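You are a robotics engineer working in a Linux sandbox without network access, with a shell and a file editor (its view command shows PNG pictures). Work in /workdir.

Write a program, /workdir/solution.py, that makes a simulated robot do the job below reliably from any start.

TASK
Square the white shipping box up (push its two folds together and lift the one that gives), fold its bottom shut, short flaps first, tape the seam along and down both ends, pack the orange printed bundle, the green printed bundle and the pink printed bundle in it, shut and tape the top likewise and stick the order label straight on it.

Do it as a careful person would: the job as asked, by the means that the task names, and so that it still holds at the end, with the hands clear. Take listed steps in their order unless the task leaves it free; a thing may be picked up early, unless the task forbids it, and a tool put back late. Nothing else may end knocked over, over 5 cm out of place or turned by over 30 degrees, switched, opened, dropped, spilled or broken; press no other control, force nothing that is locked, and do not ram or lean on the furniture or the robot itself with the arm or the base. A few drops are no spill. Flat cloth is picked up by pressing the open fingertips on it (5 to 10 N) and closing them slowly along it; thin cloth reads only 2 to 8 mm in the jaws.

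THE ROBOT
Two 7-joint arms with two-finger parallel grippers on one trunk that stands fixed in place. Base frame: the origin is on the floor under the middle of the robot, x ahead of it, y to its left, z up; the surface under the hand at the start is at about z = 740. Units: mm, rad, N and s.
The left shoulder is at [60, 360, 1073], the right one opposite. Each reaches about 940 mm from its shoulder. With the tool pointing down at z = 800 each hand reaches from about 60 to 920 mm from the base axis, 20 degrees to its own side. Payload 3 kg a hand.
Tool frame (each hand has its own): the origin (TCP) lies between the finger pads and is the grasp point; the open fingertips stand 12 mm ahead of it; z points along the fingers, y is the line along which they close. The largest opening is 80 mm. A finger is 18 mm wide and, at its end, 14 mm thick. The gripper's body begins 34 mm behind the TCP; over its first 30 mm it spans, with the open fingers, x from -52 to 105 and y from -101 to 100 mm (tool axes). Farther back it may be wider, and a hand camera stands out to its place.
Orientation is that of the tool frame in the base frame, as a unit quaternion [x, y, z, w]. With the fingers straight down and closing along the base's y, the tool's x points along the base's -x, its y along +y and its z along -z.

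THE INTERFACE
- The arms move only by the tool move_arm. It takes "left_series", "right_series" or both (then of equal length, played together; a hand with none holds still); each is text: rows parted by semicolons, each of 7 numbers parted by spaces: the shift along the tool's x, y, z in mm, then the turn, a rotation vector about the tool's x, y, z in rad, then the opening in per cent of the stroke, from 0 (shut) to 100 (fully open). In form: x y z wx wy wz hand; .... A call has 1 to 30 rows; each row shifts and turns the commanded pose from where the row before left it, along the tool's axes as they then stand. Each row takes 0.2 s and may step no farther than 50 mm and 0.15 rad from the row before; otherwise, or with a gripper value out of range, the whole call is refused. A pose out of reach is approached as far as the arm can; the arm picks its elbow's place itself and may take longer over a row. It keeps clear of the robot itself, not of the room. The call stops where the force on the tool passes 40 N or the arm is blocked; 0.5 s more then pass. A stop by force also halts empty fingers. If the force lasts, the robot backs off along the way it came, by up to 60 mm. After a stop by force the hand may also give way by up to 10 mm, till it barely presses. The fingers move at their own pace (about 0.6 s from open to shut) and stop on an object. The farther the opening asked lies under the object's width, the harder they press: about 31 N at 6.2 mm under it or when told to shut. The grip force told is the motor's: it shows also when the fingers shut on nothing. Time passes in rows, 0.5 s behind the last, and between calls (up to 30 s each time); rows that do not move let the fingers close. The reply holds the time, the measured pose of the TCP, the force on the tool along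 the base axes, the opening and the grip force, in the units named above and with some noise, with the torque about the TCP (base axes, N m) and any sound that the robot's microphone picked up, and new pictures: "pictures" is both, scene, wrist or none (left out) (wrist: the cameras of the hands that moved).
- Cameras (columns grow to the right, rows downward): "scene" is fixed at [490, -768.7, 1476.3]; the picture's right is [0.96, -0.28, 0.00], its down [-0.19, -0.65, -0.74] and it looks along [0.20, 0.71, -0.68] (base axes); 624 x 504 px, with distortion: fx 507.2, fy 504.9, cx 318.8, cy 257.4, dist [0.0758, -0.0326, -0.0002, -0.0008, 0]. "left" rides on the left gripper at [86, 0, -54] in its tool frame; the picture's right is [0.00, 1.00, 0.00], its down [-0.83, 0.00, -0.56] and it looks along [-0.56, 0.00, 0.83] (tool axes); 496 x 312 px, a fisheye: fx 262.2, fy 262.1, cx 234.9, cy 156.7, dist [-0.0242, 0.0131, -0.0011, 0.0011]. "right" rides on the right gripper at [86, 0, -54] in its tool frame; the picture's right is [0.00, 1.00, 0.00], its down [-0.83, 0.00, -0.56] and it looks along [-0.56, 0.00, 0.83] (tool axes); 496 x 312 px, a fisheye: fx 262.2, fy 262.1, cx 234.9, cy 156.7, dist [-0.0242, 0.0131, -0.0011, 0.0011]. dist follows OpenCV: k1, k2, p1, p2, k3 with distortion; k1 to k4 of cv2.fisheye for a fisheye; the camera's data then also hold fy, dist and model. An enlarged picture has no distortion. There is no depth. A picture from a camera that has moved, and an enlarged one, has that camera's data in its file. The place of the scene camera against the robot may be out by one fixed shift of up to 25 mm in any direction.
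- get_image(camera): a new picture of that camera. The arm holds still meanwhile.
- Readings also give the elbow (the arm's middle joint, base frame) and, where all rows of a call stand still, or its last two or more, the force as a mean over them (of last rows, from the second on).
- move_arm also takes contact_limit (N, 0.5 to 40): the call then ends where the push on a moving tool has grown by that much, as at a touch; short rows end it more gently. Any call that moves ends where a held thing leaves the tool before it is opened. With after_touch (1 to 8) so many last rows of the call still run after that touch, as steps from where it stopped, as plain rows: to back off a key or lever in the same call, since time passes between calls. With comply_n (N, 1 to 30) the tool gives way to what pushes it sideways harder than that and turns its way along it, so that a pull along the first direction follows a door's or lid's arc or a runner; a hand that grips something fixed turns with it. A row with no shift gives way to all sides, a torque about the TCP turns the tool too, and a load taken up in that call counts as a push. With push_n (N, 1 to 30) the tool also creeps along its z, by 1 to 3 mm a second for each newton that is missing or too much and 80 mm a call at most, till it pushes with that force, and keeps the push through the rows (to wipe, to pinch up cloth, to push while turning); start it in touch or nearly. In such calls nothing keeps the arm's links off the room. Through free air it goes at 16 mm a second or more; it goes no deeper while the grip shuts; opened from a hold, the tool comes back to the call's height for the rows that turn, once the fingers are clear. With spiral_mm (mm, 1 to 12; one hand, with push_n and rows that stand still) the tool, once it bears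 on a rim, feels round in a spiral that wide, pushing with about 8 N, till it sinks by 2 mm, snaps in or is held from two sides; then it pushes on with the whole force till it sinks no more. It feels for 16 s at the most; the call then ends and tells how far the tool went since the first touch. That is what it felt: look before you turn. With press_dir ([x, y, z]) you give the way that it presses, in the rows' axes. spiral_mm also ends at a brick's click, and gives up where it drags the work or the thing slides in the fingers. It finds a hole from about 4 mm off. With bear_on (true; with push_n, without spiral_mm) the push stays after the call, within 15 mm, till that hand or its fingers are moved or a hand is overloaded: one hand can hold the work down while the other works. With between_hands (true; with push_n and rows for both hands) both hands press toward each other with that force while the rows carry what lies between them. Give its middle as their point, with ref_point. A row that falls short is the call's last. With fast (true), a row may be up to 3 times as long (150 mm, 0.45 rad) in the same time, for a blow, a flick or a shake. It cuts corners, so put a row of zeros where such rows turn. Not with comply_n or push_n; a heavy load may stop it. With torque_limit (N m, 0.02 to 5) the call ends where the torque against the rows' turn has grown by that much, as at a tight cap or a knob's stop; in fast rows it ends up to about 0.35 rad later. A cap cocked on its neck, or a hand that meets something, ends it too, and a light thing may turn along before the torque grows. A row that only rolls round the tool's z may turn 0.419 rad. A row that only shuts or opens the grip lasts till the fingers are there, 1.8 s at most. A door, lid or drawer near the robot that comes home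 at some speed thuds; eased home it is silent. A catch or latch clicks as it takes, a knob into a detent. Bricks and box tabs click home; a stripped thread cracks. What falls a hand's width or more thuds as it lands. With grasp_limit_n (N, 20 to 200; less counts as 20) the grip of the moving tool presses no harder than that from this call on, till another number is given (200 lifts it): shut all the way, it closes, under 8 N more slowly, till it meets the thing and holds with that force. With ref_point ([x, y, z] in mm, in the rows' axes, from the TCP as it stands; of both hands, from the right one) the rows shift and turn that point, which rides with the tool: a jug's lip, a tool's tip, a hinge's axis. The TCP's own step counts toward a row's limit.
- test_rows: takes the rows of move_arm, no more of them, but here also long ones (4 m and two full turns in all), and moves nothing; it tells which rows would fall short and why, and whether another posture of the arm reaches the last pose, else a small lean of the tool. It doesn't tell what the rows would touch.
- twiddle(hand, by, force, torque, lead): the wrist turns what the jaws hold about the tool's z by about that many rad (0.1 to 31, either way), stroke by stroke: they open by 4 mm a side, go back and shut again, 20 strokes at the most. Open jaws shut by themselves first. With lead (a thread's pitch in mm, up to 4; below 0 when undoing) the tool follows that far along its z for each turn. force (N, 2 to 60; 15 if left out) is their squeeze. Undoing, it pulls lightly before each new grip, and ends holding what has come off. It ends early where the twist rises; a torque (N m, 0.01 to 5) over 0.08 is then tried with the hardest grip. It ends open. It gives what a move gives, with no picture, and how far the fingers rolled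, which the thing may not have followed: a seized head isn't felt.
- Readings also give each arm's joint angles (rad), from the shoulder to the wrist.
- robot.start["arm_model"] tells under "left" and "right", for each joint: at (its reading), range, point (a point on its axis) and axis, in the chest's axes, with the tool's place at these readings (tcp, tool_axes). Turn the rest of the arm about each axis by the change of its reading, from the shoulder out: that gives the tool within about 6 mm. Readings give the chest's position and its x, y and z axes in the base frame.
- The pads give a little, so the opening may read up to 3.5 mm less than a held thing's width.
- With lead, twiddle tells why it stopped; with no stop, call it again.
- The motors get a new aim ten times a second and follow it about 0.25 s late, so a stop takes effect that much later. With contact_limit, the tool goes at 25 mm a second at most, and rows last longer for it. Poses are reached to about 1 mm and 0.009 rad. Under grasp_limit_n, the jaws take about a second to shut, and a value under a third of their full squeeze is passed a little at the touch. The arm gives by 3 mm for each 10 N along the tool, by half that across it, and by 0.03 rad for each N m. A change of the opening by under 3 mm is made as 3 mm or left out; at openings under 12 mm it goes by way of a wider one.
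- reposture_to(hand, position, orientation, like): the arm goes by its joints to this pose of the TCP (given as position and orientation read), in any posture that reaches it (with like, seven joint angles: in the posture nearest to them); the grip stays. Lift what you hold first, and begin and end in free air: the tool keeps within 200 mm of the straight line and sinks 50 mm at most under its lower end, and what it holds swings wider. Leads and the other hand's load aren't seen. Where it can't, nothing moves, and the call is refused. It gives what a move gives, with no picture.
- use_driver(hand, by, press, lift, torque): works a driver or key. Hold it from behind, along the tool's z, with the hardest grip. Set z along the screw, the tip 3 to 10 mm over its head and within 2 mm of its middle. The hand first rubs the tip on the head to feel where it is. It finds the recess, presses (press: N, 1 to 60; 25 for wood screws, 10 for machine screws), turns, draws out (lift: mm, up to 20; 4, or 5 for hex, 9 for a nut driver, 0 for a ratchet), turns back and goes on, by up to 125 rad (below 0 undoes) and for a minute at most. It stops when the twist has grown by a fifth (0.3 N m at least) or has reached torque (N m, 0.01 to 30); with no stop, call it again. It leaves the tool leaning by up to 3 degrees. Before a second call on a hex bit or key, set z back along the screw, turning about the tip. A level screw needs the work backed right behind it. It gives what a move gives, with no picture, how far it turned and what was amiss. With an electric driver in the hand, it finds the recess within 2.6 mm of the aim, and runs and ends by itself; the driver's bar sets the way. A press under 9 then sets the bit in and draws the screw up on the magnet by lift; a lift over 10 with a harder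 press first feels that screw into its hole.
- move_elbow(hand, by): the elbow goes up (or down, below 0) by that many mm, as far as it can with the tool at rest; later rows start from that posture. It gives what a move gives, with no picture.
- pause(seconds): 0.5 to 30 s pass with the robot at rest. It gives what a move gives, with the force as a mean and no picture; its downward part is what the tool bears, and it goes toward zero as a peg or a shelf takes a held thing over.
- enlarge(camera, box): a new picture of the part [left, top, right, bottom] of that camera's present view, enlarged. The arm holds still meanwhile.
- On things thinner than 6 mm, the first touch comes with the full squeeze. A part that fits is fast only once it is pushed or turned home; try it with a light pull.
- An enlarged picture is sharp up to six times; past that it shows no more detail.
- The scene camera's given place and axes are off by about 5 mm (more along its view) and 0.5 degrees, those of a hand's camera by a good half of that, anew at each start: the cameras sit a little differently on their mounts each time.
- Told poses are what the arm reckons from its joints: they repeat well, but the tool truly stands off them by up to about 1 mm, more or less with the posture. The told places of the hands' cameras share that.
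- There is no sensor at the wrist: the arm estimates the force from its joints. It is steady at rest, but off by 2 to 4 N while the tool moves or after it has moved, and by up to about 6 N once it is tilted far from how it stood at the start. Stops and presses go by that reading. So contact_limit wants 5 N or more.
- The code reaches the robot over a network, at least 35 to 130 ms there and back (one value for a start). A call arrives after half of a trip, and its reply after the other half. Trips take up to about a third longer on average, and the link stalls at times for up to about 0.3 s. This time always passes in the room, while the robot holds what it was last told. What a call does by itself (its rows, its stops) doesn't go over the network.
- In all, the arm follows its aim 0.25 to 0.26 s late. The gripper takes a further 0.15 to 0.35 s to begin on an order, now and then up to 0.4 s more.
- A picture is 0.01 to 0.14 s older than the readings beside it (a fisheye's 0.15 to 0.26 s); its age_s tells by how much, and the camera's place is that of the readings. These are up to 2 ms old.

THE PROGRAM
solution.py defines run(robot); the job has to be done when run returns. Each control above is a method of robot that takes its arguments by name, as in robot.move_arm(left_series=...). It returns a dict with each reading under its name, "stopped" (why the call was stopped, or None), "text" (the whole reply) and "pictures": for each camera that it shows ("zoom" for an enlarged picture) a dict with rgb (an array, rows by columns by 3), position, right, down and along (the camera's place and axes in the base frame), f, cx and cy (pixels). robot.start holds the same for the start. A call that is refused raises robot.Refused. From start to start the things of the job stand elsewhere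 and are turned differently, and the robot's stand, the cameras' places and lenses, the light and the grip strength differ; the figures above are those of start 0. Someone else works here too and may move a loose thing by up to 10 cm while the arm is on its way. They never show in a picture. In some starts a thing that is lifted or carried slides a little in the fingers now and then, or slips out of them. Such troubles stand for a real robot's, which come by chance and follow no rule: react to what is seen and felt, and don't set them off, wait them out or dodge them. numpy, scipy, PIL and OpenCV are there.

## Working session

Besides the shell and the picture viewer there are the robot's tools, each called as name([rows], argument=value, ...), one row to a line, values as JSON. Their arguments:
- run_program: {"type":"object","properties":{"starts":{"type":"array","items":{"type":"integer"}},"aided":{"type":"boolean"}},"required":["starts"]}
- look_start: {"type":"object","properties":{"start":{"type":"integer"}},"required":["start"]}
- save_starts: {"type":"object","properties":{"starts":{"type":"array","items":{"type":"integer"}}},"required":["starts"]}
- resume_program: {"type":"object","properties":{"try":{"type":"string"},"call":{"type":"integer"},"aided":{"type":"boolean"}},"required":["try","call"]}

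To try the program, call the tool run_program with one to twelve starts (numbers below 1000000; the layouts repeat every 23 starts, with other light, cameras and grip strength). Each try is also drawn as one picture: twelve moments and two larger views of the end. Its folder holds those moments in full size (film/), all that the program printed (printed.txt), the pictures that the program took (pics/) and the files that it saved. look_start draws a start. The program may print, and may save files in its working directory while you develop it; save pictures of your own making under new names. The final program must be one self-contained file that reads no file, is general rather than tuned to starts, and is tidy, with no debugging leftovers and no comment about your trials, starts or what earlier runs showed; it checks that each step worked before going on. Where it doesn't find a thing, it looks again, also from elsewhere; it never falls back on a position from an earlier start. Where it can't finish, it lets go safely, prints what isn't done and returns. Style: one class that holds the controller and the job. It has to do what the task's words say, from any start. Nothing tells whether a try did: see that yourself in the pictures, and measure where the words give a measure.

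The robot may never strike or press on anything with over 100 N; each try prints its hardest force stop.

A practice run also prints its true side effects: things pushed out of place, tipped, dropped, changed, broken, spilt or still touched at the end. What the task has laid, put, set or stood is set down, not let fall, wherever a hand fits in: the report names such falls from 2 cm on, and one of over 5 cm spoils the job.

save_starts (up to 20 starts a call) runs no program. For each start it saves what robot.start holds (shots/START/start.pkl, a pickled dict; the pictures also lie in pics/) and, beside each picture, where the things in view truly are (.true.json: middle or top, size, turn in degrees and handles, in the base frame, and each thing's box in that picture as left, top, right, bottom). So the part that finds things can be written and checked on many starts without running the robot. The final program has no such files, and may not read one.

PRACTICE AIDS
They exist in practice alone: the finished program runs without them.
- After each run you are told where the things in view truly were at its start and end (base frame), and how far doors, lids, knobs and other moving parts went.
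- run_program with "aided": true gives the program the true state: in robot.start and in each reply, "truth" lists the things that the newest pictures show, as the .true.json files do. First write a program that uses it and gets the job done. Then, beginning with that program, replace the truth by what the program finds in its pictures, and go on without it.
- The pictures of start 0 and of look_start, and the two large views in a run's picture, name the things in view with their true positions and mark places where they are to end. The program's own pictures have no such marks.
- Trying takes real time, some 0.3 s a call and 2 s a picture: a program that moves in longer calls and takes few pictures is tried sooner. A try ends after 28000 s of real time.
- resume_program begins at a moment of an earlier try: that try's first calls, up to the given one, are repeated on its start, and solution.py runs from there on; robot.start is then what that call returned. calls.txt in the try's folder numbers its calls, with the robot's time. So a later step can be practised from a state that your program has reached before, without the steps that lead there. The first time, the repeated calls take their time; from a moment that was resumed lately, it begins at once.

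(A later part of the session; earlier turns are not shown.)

resume_program(try="135_start224", call=165, aided=true)

```text
start 224: the program ran to its end; ended at 676 s after 52 calls; force stops 0; side effects: order box back bottom is still touched; order box front bottom is still touched; picture: runs/145_start224/film.png
truly, at the start (base frame, mm): white shipping box middle [679.0, -3.0, 742.0], turned -85.0 degrees; orange printed bundle middle [758.0, 202.0, 754.0], turned -1.0 degrees; white shipping box inside top [640.0, -6.0, 823.0], turned -85.0 degrees; green printed bundle middle [782.0, 281.0, 754.0], turned -2.0 degrees; pink printed bundle middle [839.0, 389.0, 754.0], turned -16.0 degrees; order label middle [785.0, -551.0, 815.0], turned -85.0 degrees; white shipping box back bottom flap middle [606.0, -169.0, 751.0], turned to 0.0 degrees (shut 90.0, open 0.0); white shipping box front bottom flap middle [593.0, -10.0, 742.0], turned to 0.0 degrees (shut 90.0, open 0.0); white shipping box back wall middle [692.0, -162.0, 751.0], turned to 178.0 degrees (shut 90.0, open 0.0); white shipping box left bottom flap middle [593.0, 46.0, 748.0], turned to 0.0 degrees (shut 90.0, open 0.0); white shipping box left wall middle [675.0, 52.0, 748.0], turned to 2.0 degrees (shut 90.0, open 0.0); white shipping box back top flap middle [778.0, -155.0, 751.0], turned to 0.0 degrees (shut 90.0, open 0.0); white shipping box left top flap middle [757.0, 59.0, 748.0], turned to 0.0 degrees (shut 90.0, open 0.0); white shipping box front top flap middle [765.0, 4.0, 742.0], turned to 0.0 degrees (shut 90.0, open 0.0)
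truly, at the end (base frame, mm): white shipping box middle [667.0, -149.0, 866.0], turned -15.0 degrees; orange printed bundle middle [758.0, 202.0, 754.0], turned -1.0 degrees; white shipping box inside top [688.0, -70.0, 906.0], turned -15.0 degrees; green printed bundle middle [782.0, 281.0, 754.0], turned -2.0 degrees; pink printed bundle middle [839.0, 389.0, 754.0], turned -16.0 degrees; order label middle [785.0, -551.0, 815.0], turned -85.0 degrees; white shipping box left bottom flap middle [597.0, -47.0, 907.0], turned to 92.0 degrees (shut 90.0, open 0.0); white shipping box left wall middle [558.0, -35.0, 866.0], turned to 88.1 degrees (shut 90.0, open 0.0); white shipping box front bottom flap middle [677.0, -110.0, 912.0], turned to 90.4 degrees (shut 90.0, open 0.0); white shipping box back bottom flap middle [704.0, -32.0, 912.0], turned to 90.4 degrees (shut 90.0, open 0.0); white shipping box left top flap middle [558.0, -35.0, 784.0], turned to 0.0 degrees (shut 90.0, open 0.0); white shipping box back wall middle [714.0, 8.0, 866.0], turned to 91.9 degrees (shut 90.0, open 0.0); white shipping box front top flap middle [667.0, -148.0, 780.0], turned to 1.1 degrees (shut 90.0, open 0.0); white shipping box back top flap middle [714.0, 7.0, 780.0], turned to 0.6 degrees (shut 90.0, open 0.0); white shipping box right bottom flap middle [784.0, -95.0, 905.0], turned to 94.7 degrees (shut 90.0, open 0.0); white shipping box right wall middle [823.0, -106.0, 866.0], turned to 88.1 degrees (shut 90.0, open 0.0)
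truly, parts that move: white shipping box back bottom flap turns from 90 (shut) to 0 (open) degrees: 0 at the start, 0 to 90.4 on the way, 90.4 at the end; white shipping box front bottom flap turns from 90 (shut) to 0 (open) degrees: 0 at the start, 0 to 90.4 on the way, 90.4 at the end; white shipping box back wall turns from 90 (shut) to 0 (open) degrees: 178 at the start, 91.9 to 178 on the way, 91.9 at the end; white shipping box left bottom flap turns from 90 (shut) to 0 (open) degrees: 0 at the start, 0 to 92.1 on the way, 92 at the end; white shipping box left wall turns from 90 (shut) to 0 (open) degrees: 2 at the start, 2 to 88.1 on the way, 88.1 at the end; white shipping box back top flap turns from 90 (shut) to 0 (open) degrees: 0 at the start, 0 to 0.8 on the way, 0.6 at the end; white shipping box left top flap turns from 90 (shut) to 0 (open) degrees: 0 at the start, 0 to 0 on the way, 0 at the end; white shipping box front top flap turns from 90 (shut) to 0 (open) degrees: 0 at the start, 0 to 1.8 on the way, 1.1 at the end
ERR not found: gun
 |([940.0, -133.0, 767.0], -65.0, 176)
1  [ 520. -300. 1130.] w56.0 [ 1.8 -0.1 -1. ] [ 0.1 -0.3  0.1  2.2  0.   1.2  0.1]  [([940.0, -133.0, 767.0], -65.0, 176, [727.0, 808.0])]
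```

```bash
cd /workdir; ls; ls dev src src_bak_1255 src_bak_1140; diff -r src_bak_1140 src_bak_1255 | wc -l; wc -l src/*.py
```

```text
dev
pics
runs
shots
solution.py
src
src_bak_0450
src_bak_1140
src_bak_1255
start0
dev:
R.pkl
base.py
c1.py
drop_common.py
dry.py
ed.py
ends.py
ev.py
final.py
final_100.py
final_108.py
final_114.py
final_check.py
final_old.py
final_v120.py
final_v125.py
final_v129.py
held.pkl
k1.py
k2.py
k20.py
k21.py
k22.py
k23.py
k3.py
k4.py
k5.py
k6.py
lay.py
layouts.pkl
lg.py
lib.py
mk.py
mkstate.py
mont.py
p1.py
peek.py
pk.py
probe.py
show.py
steps.py
t1.py
t10.py
t11.py
t12.py
t13.py
t14.py
t15.py
t16.py
t17.py
t2.py
t3.py
t4.py
t5.py
t6.py
t7.py
t8.py
t9.py
tmp_a.py
tmp_e.py
y_exp_ends.py
y_exp_head.py
y_exp_right.py

src:
a_head.py
b_vision.py
c_ctrl.py
d_look.py
e_job.py
y_aids.py
y_exp.py
z_dev.py

src_bak_1140:
a_head.py
b_vision.py
c_ctrl.py
d_look.py
e_job.py
y_aids.py
y_exp.py
z_dev.py

src_bak_1255:
a_head.py
b_vision.py
c_ctrl.py
d_look.py
e_job.py
y_aids.py
y_exp.py
z_dev.py
233
   170 src/a_head.py
   297 src/b_vision.py
   186 src/c_ctrl.py
   222 src/d_look.py
   953 src/e_job.py
    49 src/y_aids.py
     0 src/y_exp.py
    75 src/z_dev.py
  1952 total
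```

```bash
cd /workdir; mkdir -p src_bak_exp && cp src/* src_bak_exp/ ; cp src_bak_1255/* src/; diff -r src_bak_1140 src
```

```text
diff -r src_bak_1140/a_head.py src/a_head.py
44c44
< GUN_HEIGHT, GUN_HANDLE, GUN_SWING = 769.0, 22.0, 289.0
---
> GUN_HEIGHT, GUN_HANDLE, GUN_END, GUN_SWING = 769.0, 22.0, -42.0, 289.0
46a47,48
> # The middle of the roll when the gun stands on its edge, and the roll's radius.
> STANDING_ROLL, ROLL_RADIUS = np.array([127.0, 0.0, 799.0]), 57.0
55,57c57,61
<     'gun': [(along, 0.0, 13.0) for along in range(-55, 70, 15)] + [(131.0, 26.0, 57.0), (235.0, -33.0, 25.0)],
<     'hand on gun': [(along, aside, 0.0) for along in (20.0, 59.0, 98.0) for aside in np.linspace(-101.0, 101.0, 9)]
<                    + [(-20.0, 0.0, 25.0)],
---
>     **{name: [(along, 0.0, 13.0) for along in range(-55, 70, 15)] + [(131.0, 26 * up, 57.0), (235.0, -33 * up, 25.0)]
>        for name, up in (('gun', 1), ('overturned gun', -1))},
>     **{name: [(grip + along, aside, 0.0) for along in (-39.0, 0.0, 39.0) for aside in np.linspace(-101.0, 101.0, 9)]
>        + [(grip - 79.0, 0.0, 25.0)]
>        for name, grip in (('hand', 0.0), ('hand on gun', 59.0), ('hand on overturned gun', GUN_END))},
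63a68,70
> # Where a hand looks over the table from: ahead, to its own side, and up.
> LOOKOUTS = [(520.0, 300.0, 1130.0), (680.0, 240.0, 1090.0), (860.0, 170.0, 1060.0), (600.0, 450.0, 1060.0)]
> 
152c159
<     for lean in range(25):
---
>     for lean in range(40):
diff -r src_bak_1140/b_vision.py src/b_vision.py
235a236,240
> def fallen_handle():
>     """The gun's handle, to within the width that it shows from any side."""
>     return [(tone, points, 2.2 * inward) for tone, points, inward in sides('red', 50.0, 15.5, 769.0, 10, (-2.0, 0.0))]
> 
> 
239,241c244,252
<     return (sides('red', 48.0, 11.5, 774.0, 8, (-3.0, 0.0))
<             + [('red', hub + 38.0 * around, -around), ('tape', hub + 57.0 * around, -around),
<                edge('red', hub - 19.5 * Y - 25.0 * X, hub - 19.5 * Y + 25.0 * X, -Y, 6)])
---
>     return fallen_handle() + [('red', hub + 28.0 * around[2:-2] - 8.0 * Z, None),
>                               ('tape', hub + ROLL_RADIUS * around - 15.0 * Z, -4.0 * around),
>                               edge('red', hub - 19.5 * Y - 25.0 * X, hub - 19.5 * Y + 25.0 * X, -Y, 6)]
> 
> 
> def askew_gun_model(_):
>     """The handle and the top of the roll, with the gun on its edge or at a slant."""
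>     rim = np.array([STANDING_ROLL + ROLL_RADIUS * turn(Y, -angle) @ X for angle in range(40, 150, 12)])
>     return fallen_handle() + [('tape', rim + 24.0 * side * Y, -side * Y) for side in (-1, 1)]
279c290,291
<     'gun': ([(gun_model, 0.68), (overturned_gun_model, 0.68)], (700.0, -350.0, 40.0), (230.0, 300.0, 140.0)),
---
>     'gun': ([(gun_model, 0.68), (overturned_gun_model, 0.77), (askew_gun_model, 0.62)],
>             (720.0, -300.0, 0.0), (250.0, 350.0, 180.0)),
diff -r src_bak_1140/c_ctrl.py src/c_ctrl.py
14c14
<         self.overturned = {}
---
>         self.seen_as = {}
15a16
>         self.gun_taken = False
diff -r src_bak_1140/d_look.py src/d_look.py
27c27
<         for way, (model, least) in enumerate(THINGS[name][0]):
---
>         for model, least in THINGS[name][0]:
34c34
<                 self.things[name], self.overturned[name] = spot, way > 0
---
>                 self.things[name], self.seen_as[name] = spot, model
40c40
<         for ahead, aside, height in (520.0, 300.0, 1130.0), (680.0, 240.0, 1090.0), (600.0, 450.0, 1060.0):
---
>         for ahead, aside, height in LOOKOUTS:
57a58
>         self.gun_place = self.things['gun']
68c69,71
<             lookout = axes(guess)[0] - 50.0 * (name != 'gun') * X, downward(-X)
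---
>             centre, u, _ = axes(guess)
>             over = np.minimum(centre + 80.0 * (u - X), 790.0) if name == 'gun' else centre - 50.0 * X
>             lookout = over, downward(-X)
155c158,159
<         return not self.overturned['gun'] and np.all(np.abs(self.things['gun'] - self.gun_place) < [12.0, 12.0, 6.0])
---
>         off = np.abs(self.things['gun'] - self.gun_place)
>         return self.seen_as['gun'] is gun_model and np.all(off < [12.0, 12.0, 6.0])
diff -r src_bak_1140/e_job.py src/e_job.py
18a19
>             self.follow_things()
191c192
<         gun = self.things['gun'] + self.shift_for_gun()
---
>         gun = self.things['gun'] + self.shift_for_gun('gun')
334,339c335,337
<     def shift_for_gun(self, *boxes):
<         """The least that the gun has to be slid for the hand to come down clear of the label feeder and the box."""
<         def room(name, shift):
<             return min(clearance(*block, {name: gun + shift}) for block in blocks)
< 
<         gun, label = self.things['gun'], self.things['label']
---
>     def room_for(self, footprint, spot, *boxes):
>         """How far a footprint at a spot stays from the label, its feeder and the box."""
>         label = self.things['label']
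342c340,355
<         tight = min(3.0, room('gun', 0.0))
---
>         return min(clearance(*block, {footprint: spot}) for block in blocks)
> 
>     def shift_for_gun(self, lying, *boxes):
>         """The least that the gun has to be slid for the hand to come down clear of the label feeder and the box.
> 
>         A fallen gun must also come out of the back of the table; if no short slide will do, it goes toward its place.
>         """
>         def room(footprint, shift):
>             return self.room_for(footprint, gun + shift, *boxes)
> 
>         def roll(spot):
>             return axes(spot)[0] + GUN_HUB[0] * axes(spot)[1]
> 
>         gun = self.things['gun']
>         place = roll(self.gun_place if self.gun_taken else gun)
>         tight, deepest = min(3.0, room(lying, 0.0)), max(self.table_edge + 300.0, place[0] + 20.0)
345,346c358,359
<             way = [part * shift for part in (0.1, 0.4, 0.7, 1.0)]
<             if room('hand on gun', shift) > 3.0 and all(room('gun', on) >= tight for on in way):
---
>             if (self.table_edge + 80.0 < roll(gun + shift)[0] < deepest and room('hand on ' + lying, shift) > 3.0
>                     and all(room(lying, part * shift) >= tight for part in (0.1, 0.4, 0.7, 1.0))):
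348c361,398
<         raise RuntimeError('there is no room for the hand at the tape gun')
---
>         if np.linalg.norm(place - roll(gun)) < 20.0:
>             raise RuntimeError('there is no room for the hand at the tape gun')
>         return 0.7 * (place - roll(gun))
> 
>     def on_roll(self, point):
>         """The waypoint of the shut fingertips on the gun's roll, clear of the box and of the back of the table."""
>         def room(heading):
>             hand = {'hand': np.array([*point[:2], heading])}
>             back = np.array([self.table_edge + TABLE_DEEP + 300.0, 0.0, 0.0])
>             return min(20.0, clearance(self.box, HALF_LONG, HALF_WIDE, hand), clearance(back, 200.0, 2000.0, hand))
> 
>         camera = turn(Z, max(self.box[2] + np.arange(90.0, -31.0, -15.0), key=room)) @ -X
>         return resting(point, Z, reaching('right', point + TIP * Z, downward(camera))[1])
> 
>     def tip_gun(self):
>         """Lay the gun over from its edge, onto its side plate if there is room on that side.
> 
>         A push would only slide it, so the fingertips press on the rim of the roll and swing it round its foot.
>         """
>         gun, height = self.things['gun'], STANDING_ROLL[2] + ROLL_RADIUS
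>         centre, u, n = axes(gun, height)
>         way = max((n, -n), key=lambda side: min(0.0, self.room_for('gun', gun + 40.0 * side, self.box)))
>         press = self.on_roll(centre + STANDING_ROLL[0] * u + 21.0 * way)
>         self.travel(930.0, right=press)
>         self.press('right', 120.0, 8.0)
>         self.move(right=[shifted(self.aim['right'], (height - TABLE) * (sin(over) * way + (cos(over) - 1.0) * Z))
>                          for over in range(5, 45, 5)], step=5.0, settle=2, contact_limit=20)
> 
>     def level_gun(self):
>         """Squeeze the handle of a gun that rests askew, which rolls it level unless it stands on its edge."""
>         on_handle = self.on_gun(0.0, 90.0, 55.0)
>         self.travel(900.0, right=on_handle)
>         if self.move(right=on_handle, step=5.0, settle=1, contact_limit=12, may_stop=True):
>             self.grip(0.0, 'right')
>         if not self.holds('right', GUN_HANDLE):
>             self.grip(90.0, 'right')
>             self.rise(930.0, 'right')
>             self.tip_gun()
354c404
<             return centre + (ahead - 42.0) * u, downward(camera * u, lean)
---
>             return centre + (GUN_END + ahead) * u, downward(camera * u, lean)
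376,377c426,427
<         """Find the gun, right it, and slide it by its roll until the hand has room at the handle."""
<         for _ in range(5):
---
>         """Find the gun, right it if it has fallen, and slide it by its roll until the hand has room at the handle."""
>         for _ in range(9):
379,385c429,432
<             if self.overturned['gun']:
<                 with suppress(RuntimeError):
<                     self.right_gun()
<                 self.grip(70.0, 'right', grasp_limit_n=200)
<                 continue
<             shift = self.shift_for_gun(self.box)
<             if not shift.any():
---
>             gun, askew = self.things['gun'], self.seen_as['gun'] is askew_gun_model
>             lying, up = ('gun', 1) if self.seen_as['gun'] is gun_model else ('overturned gun', -1)
>             shift = np.zeros(3) if askew else self.shift_for_gun(lying, self.box)
>             if lying == 'gun' and not shift.any():
387,389c434,442
<             hub = axes(self.things['gun'])[0] + turn(Z, self.things['gun'][2]) @ GUN_HUB
<             press = resting(hub, Z, reaching('right', hub + TIP * Z, downward(-axes(self.box)[2]))[1])
<             self.drag('gun', 'right', press, shift + 5.0 * unit(shift))
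---
>             with suppress(RuntimeError):
>                 if shift.any():
>                     hub = axes(gun)[0] + turn(Z, gun[2]) @ (GUN_HUB * [1, up, 1])
>                     self.drag('gun', 'right', self.on_roll(hub), shift + 5.0 * unit(shift))
>                 elif askew:
>                     self.level_gun()
>                 else:
>                     self.right_gun()
>             self.grip(70.0, 'right', grasp_limit_n=200)
407c460
<     def fetch_gun(self):
---
>     def fetch_gun(self, end):
412c465
<         hold, self.gun_place, lifted = self.aim['left'], self.things['gun'], False
---
>         hold = self.aim['left']
415a469,474
>             if self.gun_taken:
>                 # A falling gun may have shifted the box.
>                 self.make_room_at_gun()
>                 self.move(left=hold, step=3.0)
>                 self.look_at_held_flaps(end)
>                 self.go_home('right')
417,418c476,477
<                 self.gun_place = self.gun_place if lifted else self.things['gun']
<                 self.put_down, lifted = self.lay_gun, True
---
>                 self.gun_place = self.gun_place if self.gun_taken else self.things['gun']
>                 self.put_down, self.gun_taken = self.lay_gun, True
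552c611
<         self.fetch_gun()
---
>         self.fetch_gun(end)
558a618
>             self.gun_taken = False
```

```bash
cd /workdir; sed -n 1,170p src/a_head.py
```

```text
"""Erect, tape, pack, seal and label a shipping box with two arms.

Lengths are in mm and angles in degrees. A spot is (x, y, yaw) on the table; its
axes are u (along the thing) and n (to the left of u). A hand's pose is (place of
the TCP, rotation matrix), and a waypoint is a pose with the opening in per cent.
"""
from contextlib import suppress
from functools import partial
from itertools import product

import cv2
import numpy as np
from scipy.spatial.transform import Rotation

X, Y, Z = np.eye(3)
HANDS = ('left', 'right')
SIDE = {'left': 1, 'right': -1}
# The table's height, and how far in from its edge it is free.
TABLE, TABLE_DEEP = 740.0, 350.0
SHOULDER = {'left': np.array([60.0, 360.0, 1073.0]), 'right': np.array([60.0, -360.0, 1073.0])}
WRIST, REACH, APART = 210.0, 790.0, 270.0

# The hand in its own axes, and its bulky parts as (middle, half length in x, half length in y).
TIP, FINGER_HALF, FINGER_THICK = 12.0, 9.0, 14.0
HAND_PARTS = [([0.0, 0.0, -34.0], 32.0, 101.0), ([0.0, 0.0, -90.0], 32.0, 101.0), ([60.0, 0.0, -60.0], 45.0, 25.0)]

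# The box: lengths between its creases, and outer half sizes.
LONG, WIDE, DEEP, FLAP, CARD = 270.0, 160.0, 91.0, 80.0, 3.4
HALF_LONG, HALF_WIDE = 138.5, 83.4
# Heights of the short and the long flaps' creases, upside down and upright.
CREASES = {'bottom': (909.0, 912.0), 'top': (830.0, 832.5)}
FLOOR = 748.0
CARD_COLOUR = np.array([1.06, 1.0, 0.91])

# A bundle's length, the distance between its end caps, and its width and height as it lies flat or on its side.
BUNDLE_LONG, CAPS_APART, SECTIONS = 245.0, 228.0, [(42.0, 28.0), (28.0, 42.0)]
COLOURS = ('orange', 'green', 'pink')
# Ways to take a bundle: the hand's pitch and roll, and how far from the middle.
GRASPS = [(10.0, roll, off_centre) for roll in (0.0, -6.0, 6.0, -12.0, 12.0) for off_centre in (45.0, 65.0)]
# Ways to slide a bundle under the fingertips: where along it they press, and which way they go.
DRAGS = [(0.0, heading) for heading in range(0, 360, 45)] + [(100.0, 0), (-100.0, 180)]

# The tape gun as it lies, from the middle of its handle.
GUN_HEIGHT, GUN_HANDLE, GUN_END, GUN_SWING = 769.0, 22.0, -42.0, 289.0
GUN_GRIP, GUN_LEAN = np.array([65.0, 0.0, 1.0]), 5.0
GUN_HUB = np.array([131.0, 26.0, 793.0])
# The middle of the roll when the gun stands on its edge, and the roll's radius.
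STANDING_ROLL, ROLL_RADIUS = np.array([127.0, 0.0, 799.0]), 57.0
ROLLER, ROLLER_RADIUS = np.array([235.0, -33.0, 0.0]), 12.0
TAPE_END, END_LEAN = 42.0, 80.0

LABEL, FEEDER = np.array([114.0, 76.0]), np.array([122.0, 118.0])
LABEL_HEIGHT, FEEDER_BEHIND, LABEL_ASIDE = 815.0, 25.0, 38.0

# What each thing covers of the table, as discs (along, aside, radius); the label's includes its feeder.
FOOTPRINTS = {
    **{name: [(along, 0.0, 13.0) for along in range(-55, 70, 15)] + [(131.0, 26 * up, 57.0), (235.0, -33 * up, 25.0)]
       for name, up in (('gun', 1), ('overturned gun', -1))},
    **{name: [(grip + along, aside, 0.0) for along in (-39.0, 0.0, 39.0) for aside in np.linspace(-101.0, 101.0, 9)]
       + [(grip - 79.0, 0.0, 25.0)]
       for name, grip in (('hand', 0.0), ('hand on gun', 59.0), ('hand on overturned gun', GUN_END))},
    'label': [(along, aside, 0.0) for along in range(-36, 90, 20) for aside in (-59.0, 59.0)]
             + [(-57.0, aside, 0.0) for aside in (-38.0, 0.0, 38.0)],
    'box': [(along, aside, 20.0) for along in range(-120, 121, 30) for aside in range(-140, 141, 35)],
    **{colour: [(along, 0.0, 22.0) for along in range(-105, 106, 21)] for colour in COLOURS},
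}

# Where a hand looks over the table from: ahead, to its own side, and up.
LOOKOUTS = [(520.0, 300.0, 1130.0), (680.0, 240.0, 1090.0), (860.0, 170.0, 1060.0), (600.0, 450.0, 1060.0)]

# Joint angles that the arms keep near to in each kind of work.
POSTURES = {
    'home': {'left': [-0.06, -0.25, -0.06, 2.2, 0.0, 1.2, -0.12],
             'right': [0.06, -0.25, 0.06, 2.2, 0.0, 1.2, 0.12]},
    'tip': {'left': [-0.18, -0.11, 0.09, 2.36, 1.59, 1.22, -0.17],
            'right': [0.17, -0.11, -0.3, 2.35, 1.54, 1.22, -0.17]},
    'turn': {'left': [0.09, 0.6, -0.06, 1.4, 1.25, 1.7, -2.04],
             'right': [0.14, 0.0, -0.3, 2.3, 1.45, 1.3, -2.26]},
    'label': {'right': [1.8, 1.0, -1.3, 2.1, 0.9, 0.3, 1.8]},
}


def unit(vector):
    return np.asarray(vector, float) / np.linalg.norm(vector)


def turn(axis, angle):
    return Rotation.from_rotvec(unit(axis) * np.radians(angle)).as_matrix()


def cos(angle):
    return np.cos(np.radians(angle))


def sin(angle):
    return np.sin(np.radians(angle))


def frame(z, x):
    """The rotation whose z axis is z and whose x axis is nearest to x."""
    z = unit(z)
    x = unit(x - z * (x @ z))
    return np.column_stack([x, np.cross(z, x), z])


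def axes(spot, height=0.0):
    """A spot's middle at some height, and its axes u and n."""
    x, y, yaw = spot[:3]
    return np.array([x, y, height]), turn(Z, yaw) @ X, turn(Z, yaw) @ Y


def downward(camera, lean=0.0, toward=None):
    """Fingers down with the camera on the given side, the wrist leaning toward a side."""
    return turn(np.cross(Z, camera if toward is None else toward), lean) @ frame(-Z, camera)


def resting(point, normal, rotation, opening=0.0):
    """The waypoint at which the fingertips just touch a face around a point."""
    across = FINGER_THICK + 0.4 * opening
    lift = FINGER_HALF * abs(rotation[:, 0] @ normal) + across * abs(rotation[:, 1] @ normal)
    return point + lift * normal - TIP * rotation[:, 2], rotation, opening


def shifted(waypoint, shift):
    return (waypoint[0] + shift, *waypoint[1:])


def raised(waypoint, height):
    return shifted(waypoint, max(0.0, height - waypoint[0][2]) * Z)


def bearing(vector):
    return np.degrees(np.arctan2(vector[1], vector[0]))


def stretch(hand, waypoint):
    """How far the wrist is from the shoulder."""
    return np.linalg.norm(waypoint[0] - WRIST * waypoint[1][:, 2] - SHOULDER[hand])


def clearance(spot, half_long, half_wide, things):
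    """How far a rectangle on the table stays from things, given by their names and spots."""
    discs = np.vstack([np.array(FOOTPRINTS[name]) @ turn(Z, where[2]).T + [*(where[:2] - spot[:2]), 0.0]
                       for name, where in things.items()]) @ turn(Z, spot[2])
    beyond = np.abs(discs[:, :2]) - [half_long, half_wide]
    return np.min(np.linalg.norm(np.maximum(beyond, 0.0), axis=1) + np.minimum(beyond.max(1), 0.0) - discs[:, 2])


def hand_clearance(waypoint, things):
    """How far the gripper's body and its camera stay from tall things, with the fingers about down."""
    place, rotation = waypoint[:2]
    return min(clearance([*(place + rotation @ middle)[:2], bearing(rotation[:, 0])],
                         half_x, half_y * np.hypot(*rotation[:2, 1]), things) for middle, half_x, half_y in HAND_PARTS)


def reaching(hand, place, rotation):
    """A pose, leaned about its fingertips toward the shoulder as far as the arm needs to get there."""
    tip = place + TIP * rotation[:, 2]
    for lean in range(40):
        leaned = turn(np.cross(Z, SHOULDER[hand] - tip), lean) @ rotation
        if stretch(hand, (tip - TIP * leaned[:, 2], leaned)) < REACH + 6.0:
            break
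    return tip - TIP * leaned[:, 2], leaned


def last_joint(hand, waypoint):
    """About where the last joint stands with the fingers down; it runs from -209 to 119."""
    angle = bearing(-waypoint[1][:, 0]) - bearing(waypoint[0] - SHOULDER[hand])
    return (SIDE[hand] * angle + 225.0) % 360.0 - 225.0
```

```bash
cd /workdir; sed -n 1,186p src/c_ctrl.py; sed -n 1,165p src/d_look.py
```

```text
class Packer:
    """Drives the robot through the job. A step that cannot be done raises RuntimeError."""

    def __init__(self, robot):
        self.robot = robot
        self.reading = dict(robot.start)
        self.aim = {hand: self.pose(hand) for hand in HANDS}
        self.opening = {hand: 100.0 for hand in HANDS}
        self.heard = ''
        self.mounts = {hand: np.zeros(3) for hand in HANDS}
        self.gains = {hand: np.ones(3) for hand in HANDS}
        self.pictures = []
        self.things = {}
        self.seen_as = {}
        self.gun_place = None
        self.gun_taken = False
        self.table_edge = None
        self.box = None
        self.corner = None
        self.state = 'flat'
        self.held = None
        self.put_down = None

    # ------------------------------------------------------------ controller

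    def pose(self, hand):
        return (np.array(self.reading[hand + '_position'], float),
                Rotation.from_quat(self.reading[hand + '_orientation']).as_matrix())

    def force(self, hand):
        return np.array(self.reading[hand + '_contact_force'], float)

    def torque(self, hand):
        return np.array(self.reading[hand + '_ft_torque'], float)

    def width(self, hand):
        return self.reading[hand + '_width']

    def holds(self, hand, thickness):
        return abs(self.width(hand) - thickness) < 4.5

    def section(self, hand):
        """The width and height of the bundle in a hand, or None if it holds none."""
        return next((section for section in SECTIONS if self.holds(hand, section[0])), None)

    def hears(self, sound):
        """Tell whether a sound has come since it was last asked for."""
        came, self.heard = sound in self.heard, self.heard.replace(sound, '')
        return came

    def note(self, reply):
        self.reading.update(reply)
        self.heard += str(reply.get('heard') or '')
        return reply

    def move(self, left=None, right=None, step=45.0, swing=8.0, settle=0, may_stop=False, **options):
        """Play waypoints with one hand or both in step; tell whether they got to the end.

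        A waypoint may be short or hold None for what stays as it is. No row goes
        farther than step or turns more than swing; settle rows stand still at the end.
        """
        ways = {hand: way if isinstance(way, list) else [way]
                for hand, way in zip(HANDS, (left, right)) if way is not None}
        tracks = {hand: [(*self.aim[hand], self.opening[hand])] for hand in ways}
        for index in range(max(map(len, ways.values()))):
            legs, count = {}, 1
            for hand, way in ways.items():
                start, given = tracks[hand][-1], (*way[min(index, len(way) - 1)], None, None)
                place, rotation, opening = (old if new is None else new for old, new in zip(start, given))
                place, rotation = reaching(hand, np.asarray(place, float), rotation)
                shift = place - start[0]
                spin = Rotation.from_matrix(start[1].T @ rotation).as_rotvec()
                legs[hand] = start, shift, spin, opening
                rows = max(np.linalg.norm(shift) / step, np.degrees(np.linalg.norm(spin)) / swing)
                count = max(count, int(np.ceil(rows)))
            for hand, (start, shift, spin, opening) in legs.items():
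                tracks[hand] += [(start[0] + shift * part,
                                  start[1] @ Rotation.from_rotvec(spin * part).as_matrix(), opening)
                                 for part in np.arange(1, count + 1) / count]
        for track in tracks.values():
            track += [track[-1]] * settle
        total = len(track)
        for first in range(0, total - 1, 30):
            parts = {hand: track[first:first + 31] for hand, track in tracks.items()}
            series = {hand + '_series': self.rows(part) for hand, part in parts.items()}
            reply = self.note(self.robot.move_arm(**series, **options))
            for hand, part in parts.items():
                self.aim[hand], self.opening[hand] = part[-1][:2], part[-1][2]
            why = reply['stopped'] or ('a pose is out of reach' if 'out of reach' in reply['text'] else None)
            if why:
                self.aim.update({hand: self.pose(hand) for hand in (HANDS if reply['stopped'] else ways)})
                if not may_stop:
                    raise RuntimeError(why)
                return False
        return True

    @staticmethod
    def rows(track):
        return '; '.join(
            '%.3f %.3f %.3f %.6f %.6f %.6f %.1f' % (
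                *(before.T @ (place - origin)), *Rotation.from_matrix(before.T @ rotation).as_rotvec(), opening)
            for (origin, before, _), (place, rotation, opening) in zip(track, track[1:]))

    def both(self, waypoint, stages, **options):
        """Move both hands through waypoint(hand, *stage) for each stage."""
        return self.move(*([waypoint(hand, *stage) for stage in stages] for hand in HANDS), **options)

    def grip(self, opening, *hands, **options):
        self.move(**{hand: (None, None, opening) for hand in hands}, settle=4, may_stop=True, **options)

    def rise(self, height, *hands, **options):
        """Take hands straight up to at least this height."""
        self.move(**{hand: raised(self.aim[hand], height) for hand in hands or HANDS}, **options)

    def press(self, hand, depth, force):
        """Go down by up to depth; where the fingertips meet something, stay pressing on it with about this force."""
        deepest = shifted(self.aim[hand], -depth * Z)
        if not self.move(**{hand: deepest}, step=4.0, settle=1, contact_limit=force, may_stop=True):
            self.move(**{hand: shifted(self.pose(hand), -0.35 * force * Z)}, settle=2)

    def drag(self, name, hand, press, shift):
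        """Slide a thing over the table under the shut fingertips."""
        self.travel(960.0, **{hand: press})
        self.move(**{hand: shifted(press, 25.0 * Z)}, step=15.0, settle=1, contact_limit=10)
        self.press(hand, 30.0, 7.0)
        self.move(**{hand: shifted(self.aim[hand], shift)}, step=8.0, settle=1, may_stop=True)
        self.trace('dragged')
        self.rise(960.0, hand, step=20.0)
        self.things[name] = self.things[name] + shift

    def travel(self, height, left=None, right=None, **options):
        """Bring hands over their waypoints at this height or more; they swivel well apart, each the way it can."""
        goals = {hand: raised(goal, height) for hand, goal in zip(HANDS, (left, right)) if goal is not None}
        starts = {hand: raised(self.aim[hand], height) if hand in goals else self.aim[hand] for hand in HANDS}
        joints = {hand: (last_joint(hand, starts[hand]), last_joint(hand, goal)) for hand, goal in goals.items()}
        ways = {hand: [starts[hand]] for hand in goals}
        if max(abs(first - last) for first, last in joints.values()) > 25.0:
            for part in 0.0, 0.5, 1.0:
                places = {hand: start[0] + part * (goals.get(hand, start)[0] - start[0])
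                          for hand, start in starts.items()}
                gap = places['left'] - places['right']
                lack = max(0.0, np.sqrt(max(0.0, APART ** 2 - gap[0] ** 2)) - gap[1]) / len(goals)
                for hand, goal in goals.items():
                    heading = bearing(places[hand] - SHOULDER[hand]) + SIDE[hand] * np.mean(joints[hand])
                    rotation = {0.0: starts[hand][1], 0.5: downward(turn(Z, heading) @ -X), 1.0: goal[1]}[part]
                    ways[hand].append((places[hand] + SIDE[hand] * lack * Y, rotation))
        self.move(**{hand: way + [goals[hand]] for hand, way in ways.items()}, **options)
        self.true_up(*goals)

    def true_up(self, *hands):
        """In free air, take out what the reckoned aim has drifted from the pose that the arm tells."""
        for hand in hands:
            (place, rotation), (aimed_place, aimed) = self.pose(hand), self.aim[hand]
            error = Rotation.from_matrix(aimed.T @ rotation).as_rotvec()
            if np.linalg.norm(place - aimed_place) > 1.5 or np.linalg.norm(error) > 0.012:
                self.aim[hand] = place, aimed @ Rotation.from_rotvec(0.6 * error).as_matrix()

    def keep_bent(self, seconds):
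        """Hold still on bent card: the longer a crease is held, the less it springs back."""
        self.note(self.robot.pause(seconds=seconds))

    def repose(self, hand, waypoint, posture):
        """Go to a waypoint by the joints. The arm's search for a way can miss; it is asked again, also from home."""
        place, rotation = reaching(hand, *waypoint[:2])
        for attempt in range(8):
            if attempt == 3 and posture != 'home':
                self.go_home(hand)
            with suppress(self.robot.Refused):
                self.note(self.robot.reposture_to(hand=hand, position=place.tolist(), like=POSTURES[posture][hand],
                                                  orientation=Rotation.from_matrix(rotation).as_quat().tolist()))
                self.aim[hand] = self.pose(hand)
                return
        raise RuntimeError('the %s arm finds no way into its posture' % hand)

    def go_home(self, *hands):
        hands = hands or HANDS
        self.rise(1100.0, *hands, may_stop=True)
        for hand in hands:
            self.repose(hand, (np.array([520.0, 300.0 * SIDE[hand], 1130.0]), downward(-X)), 'home')

    def hover(self, centre, side, apart, height):
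        """Hold both hands above a thing, their cameras looking in from two sides."""
        self.travel(height, *((centre + SIDE[hand] * apart * side, downward(SIDE[hand] * side)) for hand in HANDS),
                    settle=1, may_stop=True)

    # ------------------------------------------------------------ looking

    def look(self, *hands):
        """Take new pictures with these hands."""
        self.pictures = []
        for hand in hands or HANDS:
            picture = self.note(self.robot.get_image(camera=hand))['pictures'][hand]
            place = picture['position'] + self.mounts[hand] @ view(picture)
            self.pictures.append({**picture, 'position': place, 'tones': tones(picture['rgb'] * self.gains[hand])})

    def find(self, model, spot, spans, step=8.0, shape=(0.0, 0.0)):
        """Fit a model to the last pictures; return its spot, its shape and how well it matches."""
        pose, quality = fit(self.pictures, model, [*spot, 0.0, shape[0]], [*spans, 0.0, shape[1]], step)
        return pose[:3], pose[4], quality

    def calibrate(self, hand):
        """Find how the camera sits on its mount from where it sees the open fingers."""
        self.look(hand)
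        place, rotation = self.pose(hand)
        guess = [*place[:2], bearing(-rotation[:, 0]), place[2], self.width(hand)]
        pose, quality = fit(self.pictures, pads_model, guess, [10.0, 10.0, 0.0, 10.0, 0.0], 2.0)
        if quality > 0.7:
            self.mounts[hand] += view(self.pictures[0]) @ (place - pose[[0, 1, 3]])

    def locate(self, name, guess, spans):
        """Note where a thing lies if the last pictures show it near a guess; tell whether they do."""
        for model, least in THINGS[name][0]:
            spot, _, quality = self.find(model, guess, spans)
            if name in COLOURS and quality < 0.8:
                # One end of a bundle can be taken for the other.
                spot, _, quality = max((self.find(model, spot + end * CAPS_APART * axes(spot)[1], (32.0, 32.0, 16.0))
                                        for end in (-1, 0, 1)), key=lambda found: found[2])
            if quality >= least:
                self.things[name], self.seen_as[name] = spot, model
                return True
        return False

    def search(self, names, *hands):
        """Look over the table from one place after another until these things are found; return those that are not."""
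        for ahead, aside, height in LOOKOUTS:
            if names:
                lookouts = {hand: ([ahead, SIDE[hand] * aside, height], downward(-X)) for hand in hands}
                self.travel(height, **lookouts, settle=1, may_stop=True)
                self.look(*hands)
                names = [name for name in names if not self.locate(name, *THINGS[name][1:])]
        return names

    def survey(self):
        """Find the table's edge and everything on the table."""
        for hand in HANDS:
            self.calibrate(hand)
        self.go_home()
        self.look()
        self.gains = {hand: white_balance(picture['rgb']) for hand, picture in zip(HANDS, self.pictures)}
        missing = self.search(list(THINGS), *HANDS)
        if missing:
            raise RuntimeError('not found: ' + ', '.join(missing))
        self.gun_place = self.things['gun']
        self.table_edge = self.find(table_model, (550.0, 0.0, 0.0), (90.0, 0.0, 0.0))[0][0]
        self.box = self.find(flat_model, (720.0, 0.0, -90.0), (130.0, 220.0, 28.0), 12.0)[0]
        self.look_at_box('flat')

    def look_at(self, name, height):
        """Find a thing on the table anew from right above it, following it if it has been moved."""
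        hands = HANDS if name in COLOURS else ['right']
        for _ in range(4):
            guess = self.things[name]
            hand = max(hands, key=lambda each: SIDE[each] * guess[1])
            centre, u, _ = axes(guess)
            over = np.minimum(centre + 80.0 * (u - X), 790.0) if name == 'gun' else centre - 50.0 * X
            lookout = over, downward(-X)
            self.travel(height, **{hand: lookout}, settle=1, may_stop=True)
            self.look(hand)
            found = self.locate(name, guess, (136.0, 136.0, THINGS[name][2][2]))
            if found and np.linalg.norm((self.things[name] - guess)[:2]) < 40.0:
                return
            self.go_home(hand)
            for hand in hands:
                if not found:
                    found = not self.search([name], hand)
                    self.go_home(hand)
            if not found:
                break
        raise RuntimeError('not found: ' + name)

    def follow_things(self):
        """Note where the last pictures clearly show the loose things, in case they have been moved."""
        for name in self.things.keys() - {'label'}:
            ways, _, spans = THINGS[name]
            spot, _, quality = self.find(ways[0][0], self.things[name], (112.0, 112.0, spans[2]))
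            self.log('follow', name, spot, quality)
            if quality > 0.75:
                self.things[name] = spot

    def look_at_box(self, *states):
        """Find the box from above, and which of these states it is in."""
        height, wider = max(STATES[state][4] for state in states), 0.0
        for _ in range(4):
            centre, u, n = axes(self.box)
            side, apart = (-u, 160.0) if self.box[2] < -55.0 else (n, 85.0)
            self.hover(centre, side, apart + 20.0 * wider, min(1190.0, height + 40.0 * wider))
            self.look()
            found = []
            for state in states:
                model, *shape, least, _ = STATES[state]
                spans = np.array([110.0, 110.0, 16.0]) + wider * np.array([30.0, 30.0, 12.0])
                spot, corner, quality = self.find(model, self.box, spans, 10.0, shape)
                if quality >= least:
                    found.append((quality, state, spot, corner))
            if not found:
                wider += 1.0
                continue
            _, self.state, self.box, self.corner = max(found, key=lambda each: each[0])
            if np.linalg.norm(self.box[:2] - centre[:2]) < 50.0:
                return
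        raise RuntimeError('the box is not seen as ' + ' or '.join(states))

    def watch_box(self, hand):
        """Look at the box from the side with a free hand, and follow it if it has been moved."""
        centre, _, n = axes(self.box, 1130.0)
        lookout = centre + 215.0 * SIDE[hand] * n, downward(SIDE[hand] * n, 12.0)
        self.travel(1130.0, **{hand: lookout}, settle=1, may_stop=True)
        self.look(hand)
        spot, _, quality = self.find(STATES[self.state][0], self.box, (110.0, 110.0, 16.0), 10.0, (self.corner, 0.0))
        self.log('box', quality, spot - self.box)
        if quality > 0.5 and np.linalg.norm((spot - self.box)[:2]) > 6.0:
            self.box = spot

    def sees_box(self, state, otherwise):
        self.look_at_box(state, otherwise)
        return self.state == state

    def sees_open_sleeve(self):
        return self.sees_box('sleeve', 'flat') and self.corner > 60.0

    def look_at_held_flaps(self, end):
        """See that the long flaps lie shut under the left hand, and where the box now stands."""
        centre, u, n = axes(self.box, CREASES[end][1] + 190.0)
        self.move(right=(centre + 55.0 * u - 85.0 * n, downward(-n)), settle=1)
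        self.look('right')
        height = CREASES[end][1] + CARD / 2
        spot, _, quality = self.find(held_shut_model, self.box, (25.0, 25.0, 8.0), 6.0, (height, 0.0))
        self.log('held flaps', quality, spot - self.box)
        if quality < 0.45:
            raise RuntimeError('the long flaps are not shut')
        self.box = spot

    def sees_gun_below(self):
        """From just over the handle, see that the gun still lies where it was found."""
        self.look('right')
        spot, _, quality = self.find(gun_model, self.things['gun'], (24.0, 24.0, 8.0), 4.0)
        self.log('below', quality, spot - self.things['gun'])
        return quality > 0.45 and np.all(np.abs(spot - self.things['gun']) < [9.0, 7.0, 4.0])

    def sees_gun_back(self):
        self.look_at('gun', 1030.0)
        self.log('back', self.things['gun'] - self.gun_place)
        off = np.abs(self.things['gun'] - self.gun_place)
        return self.seen_as['gun'] is gun_model and np.all(off < [12.0, 12.0, 6.0])

    def sees_label_on_feeder(self):
        self.look('right')
        quality = self.find(label_model, self.things['label'], (12.0, 12.0, 6.0), 6.0)[2]
        self.log('feeder', quality)
        return quality > 0.6
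```

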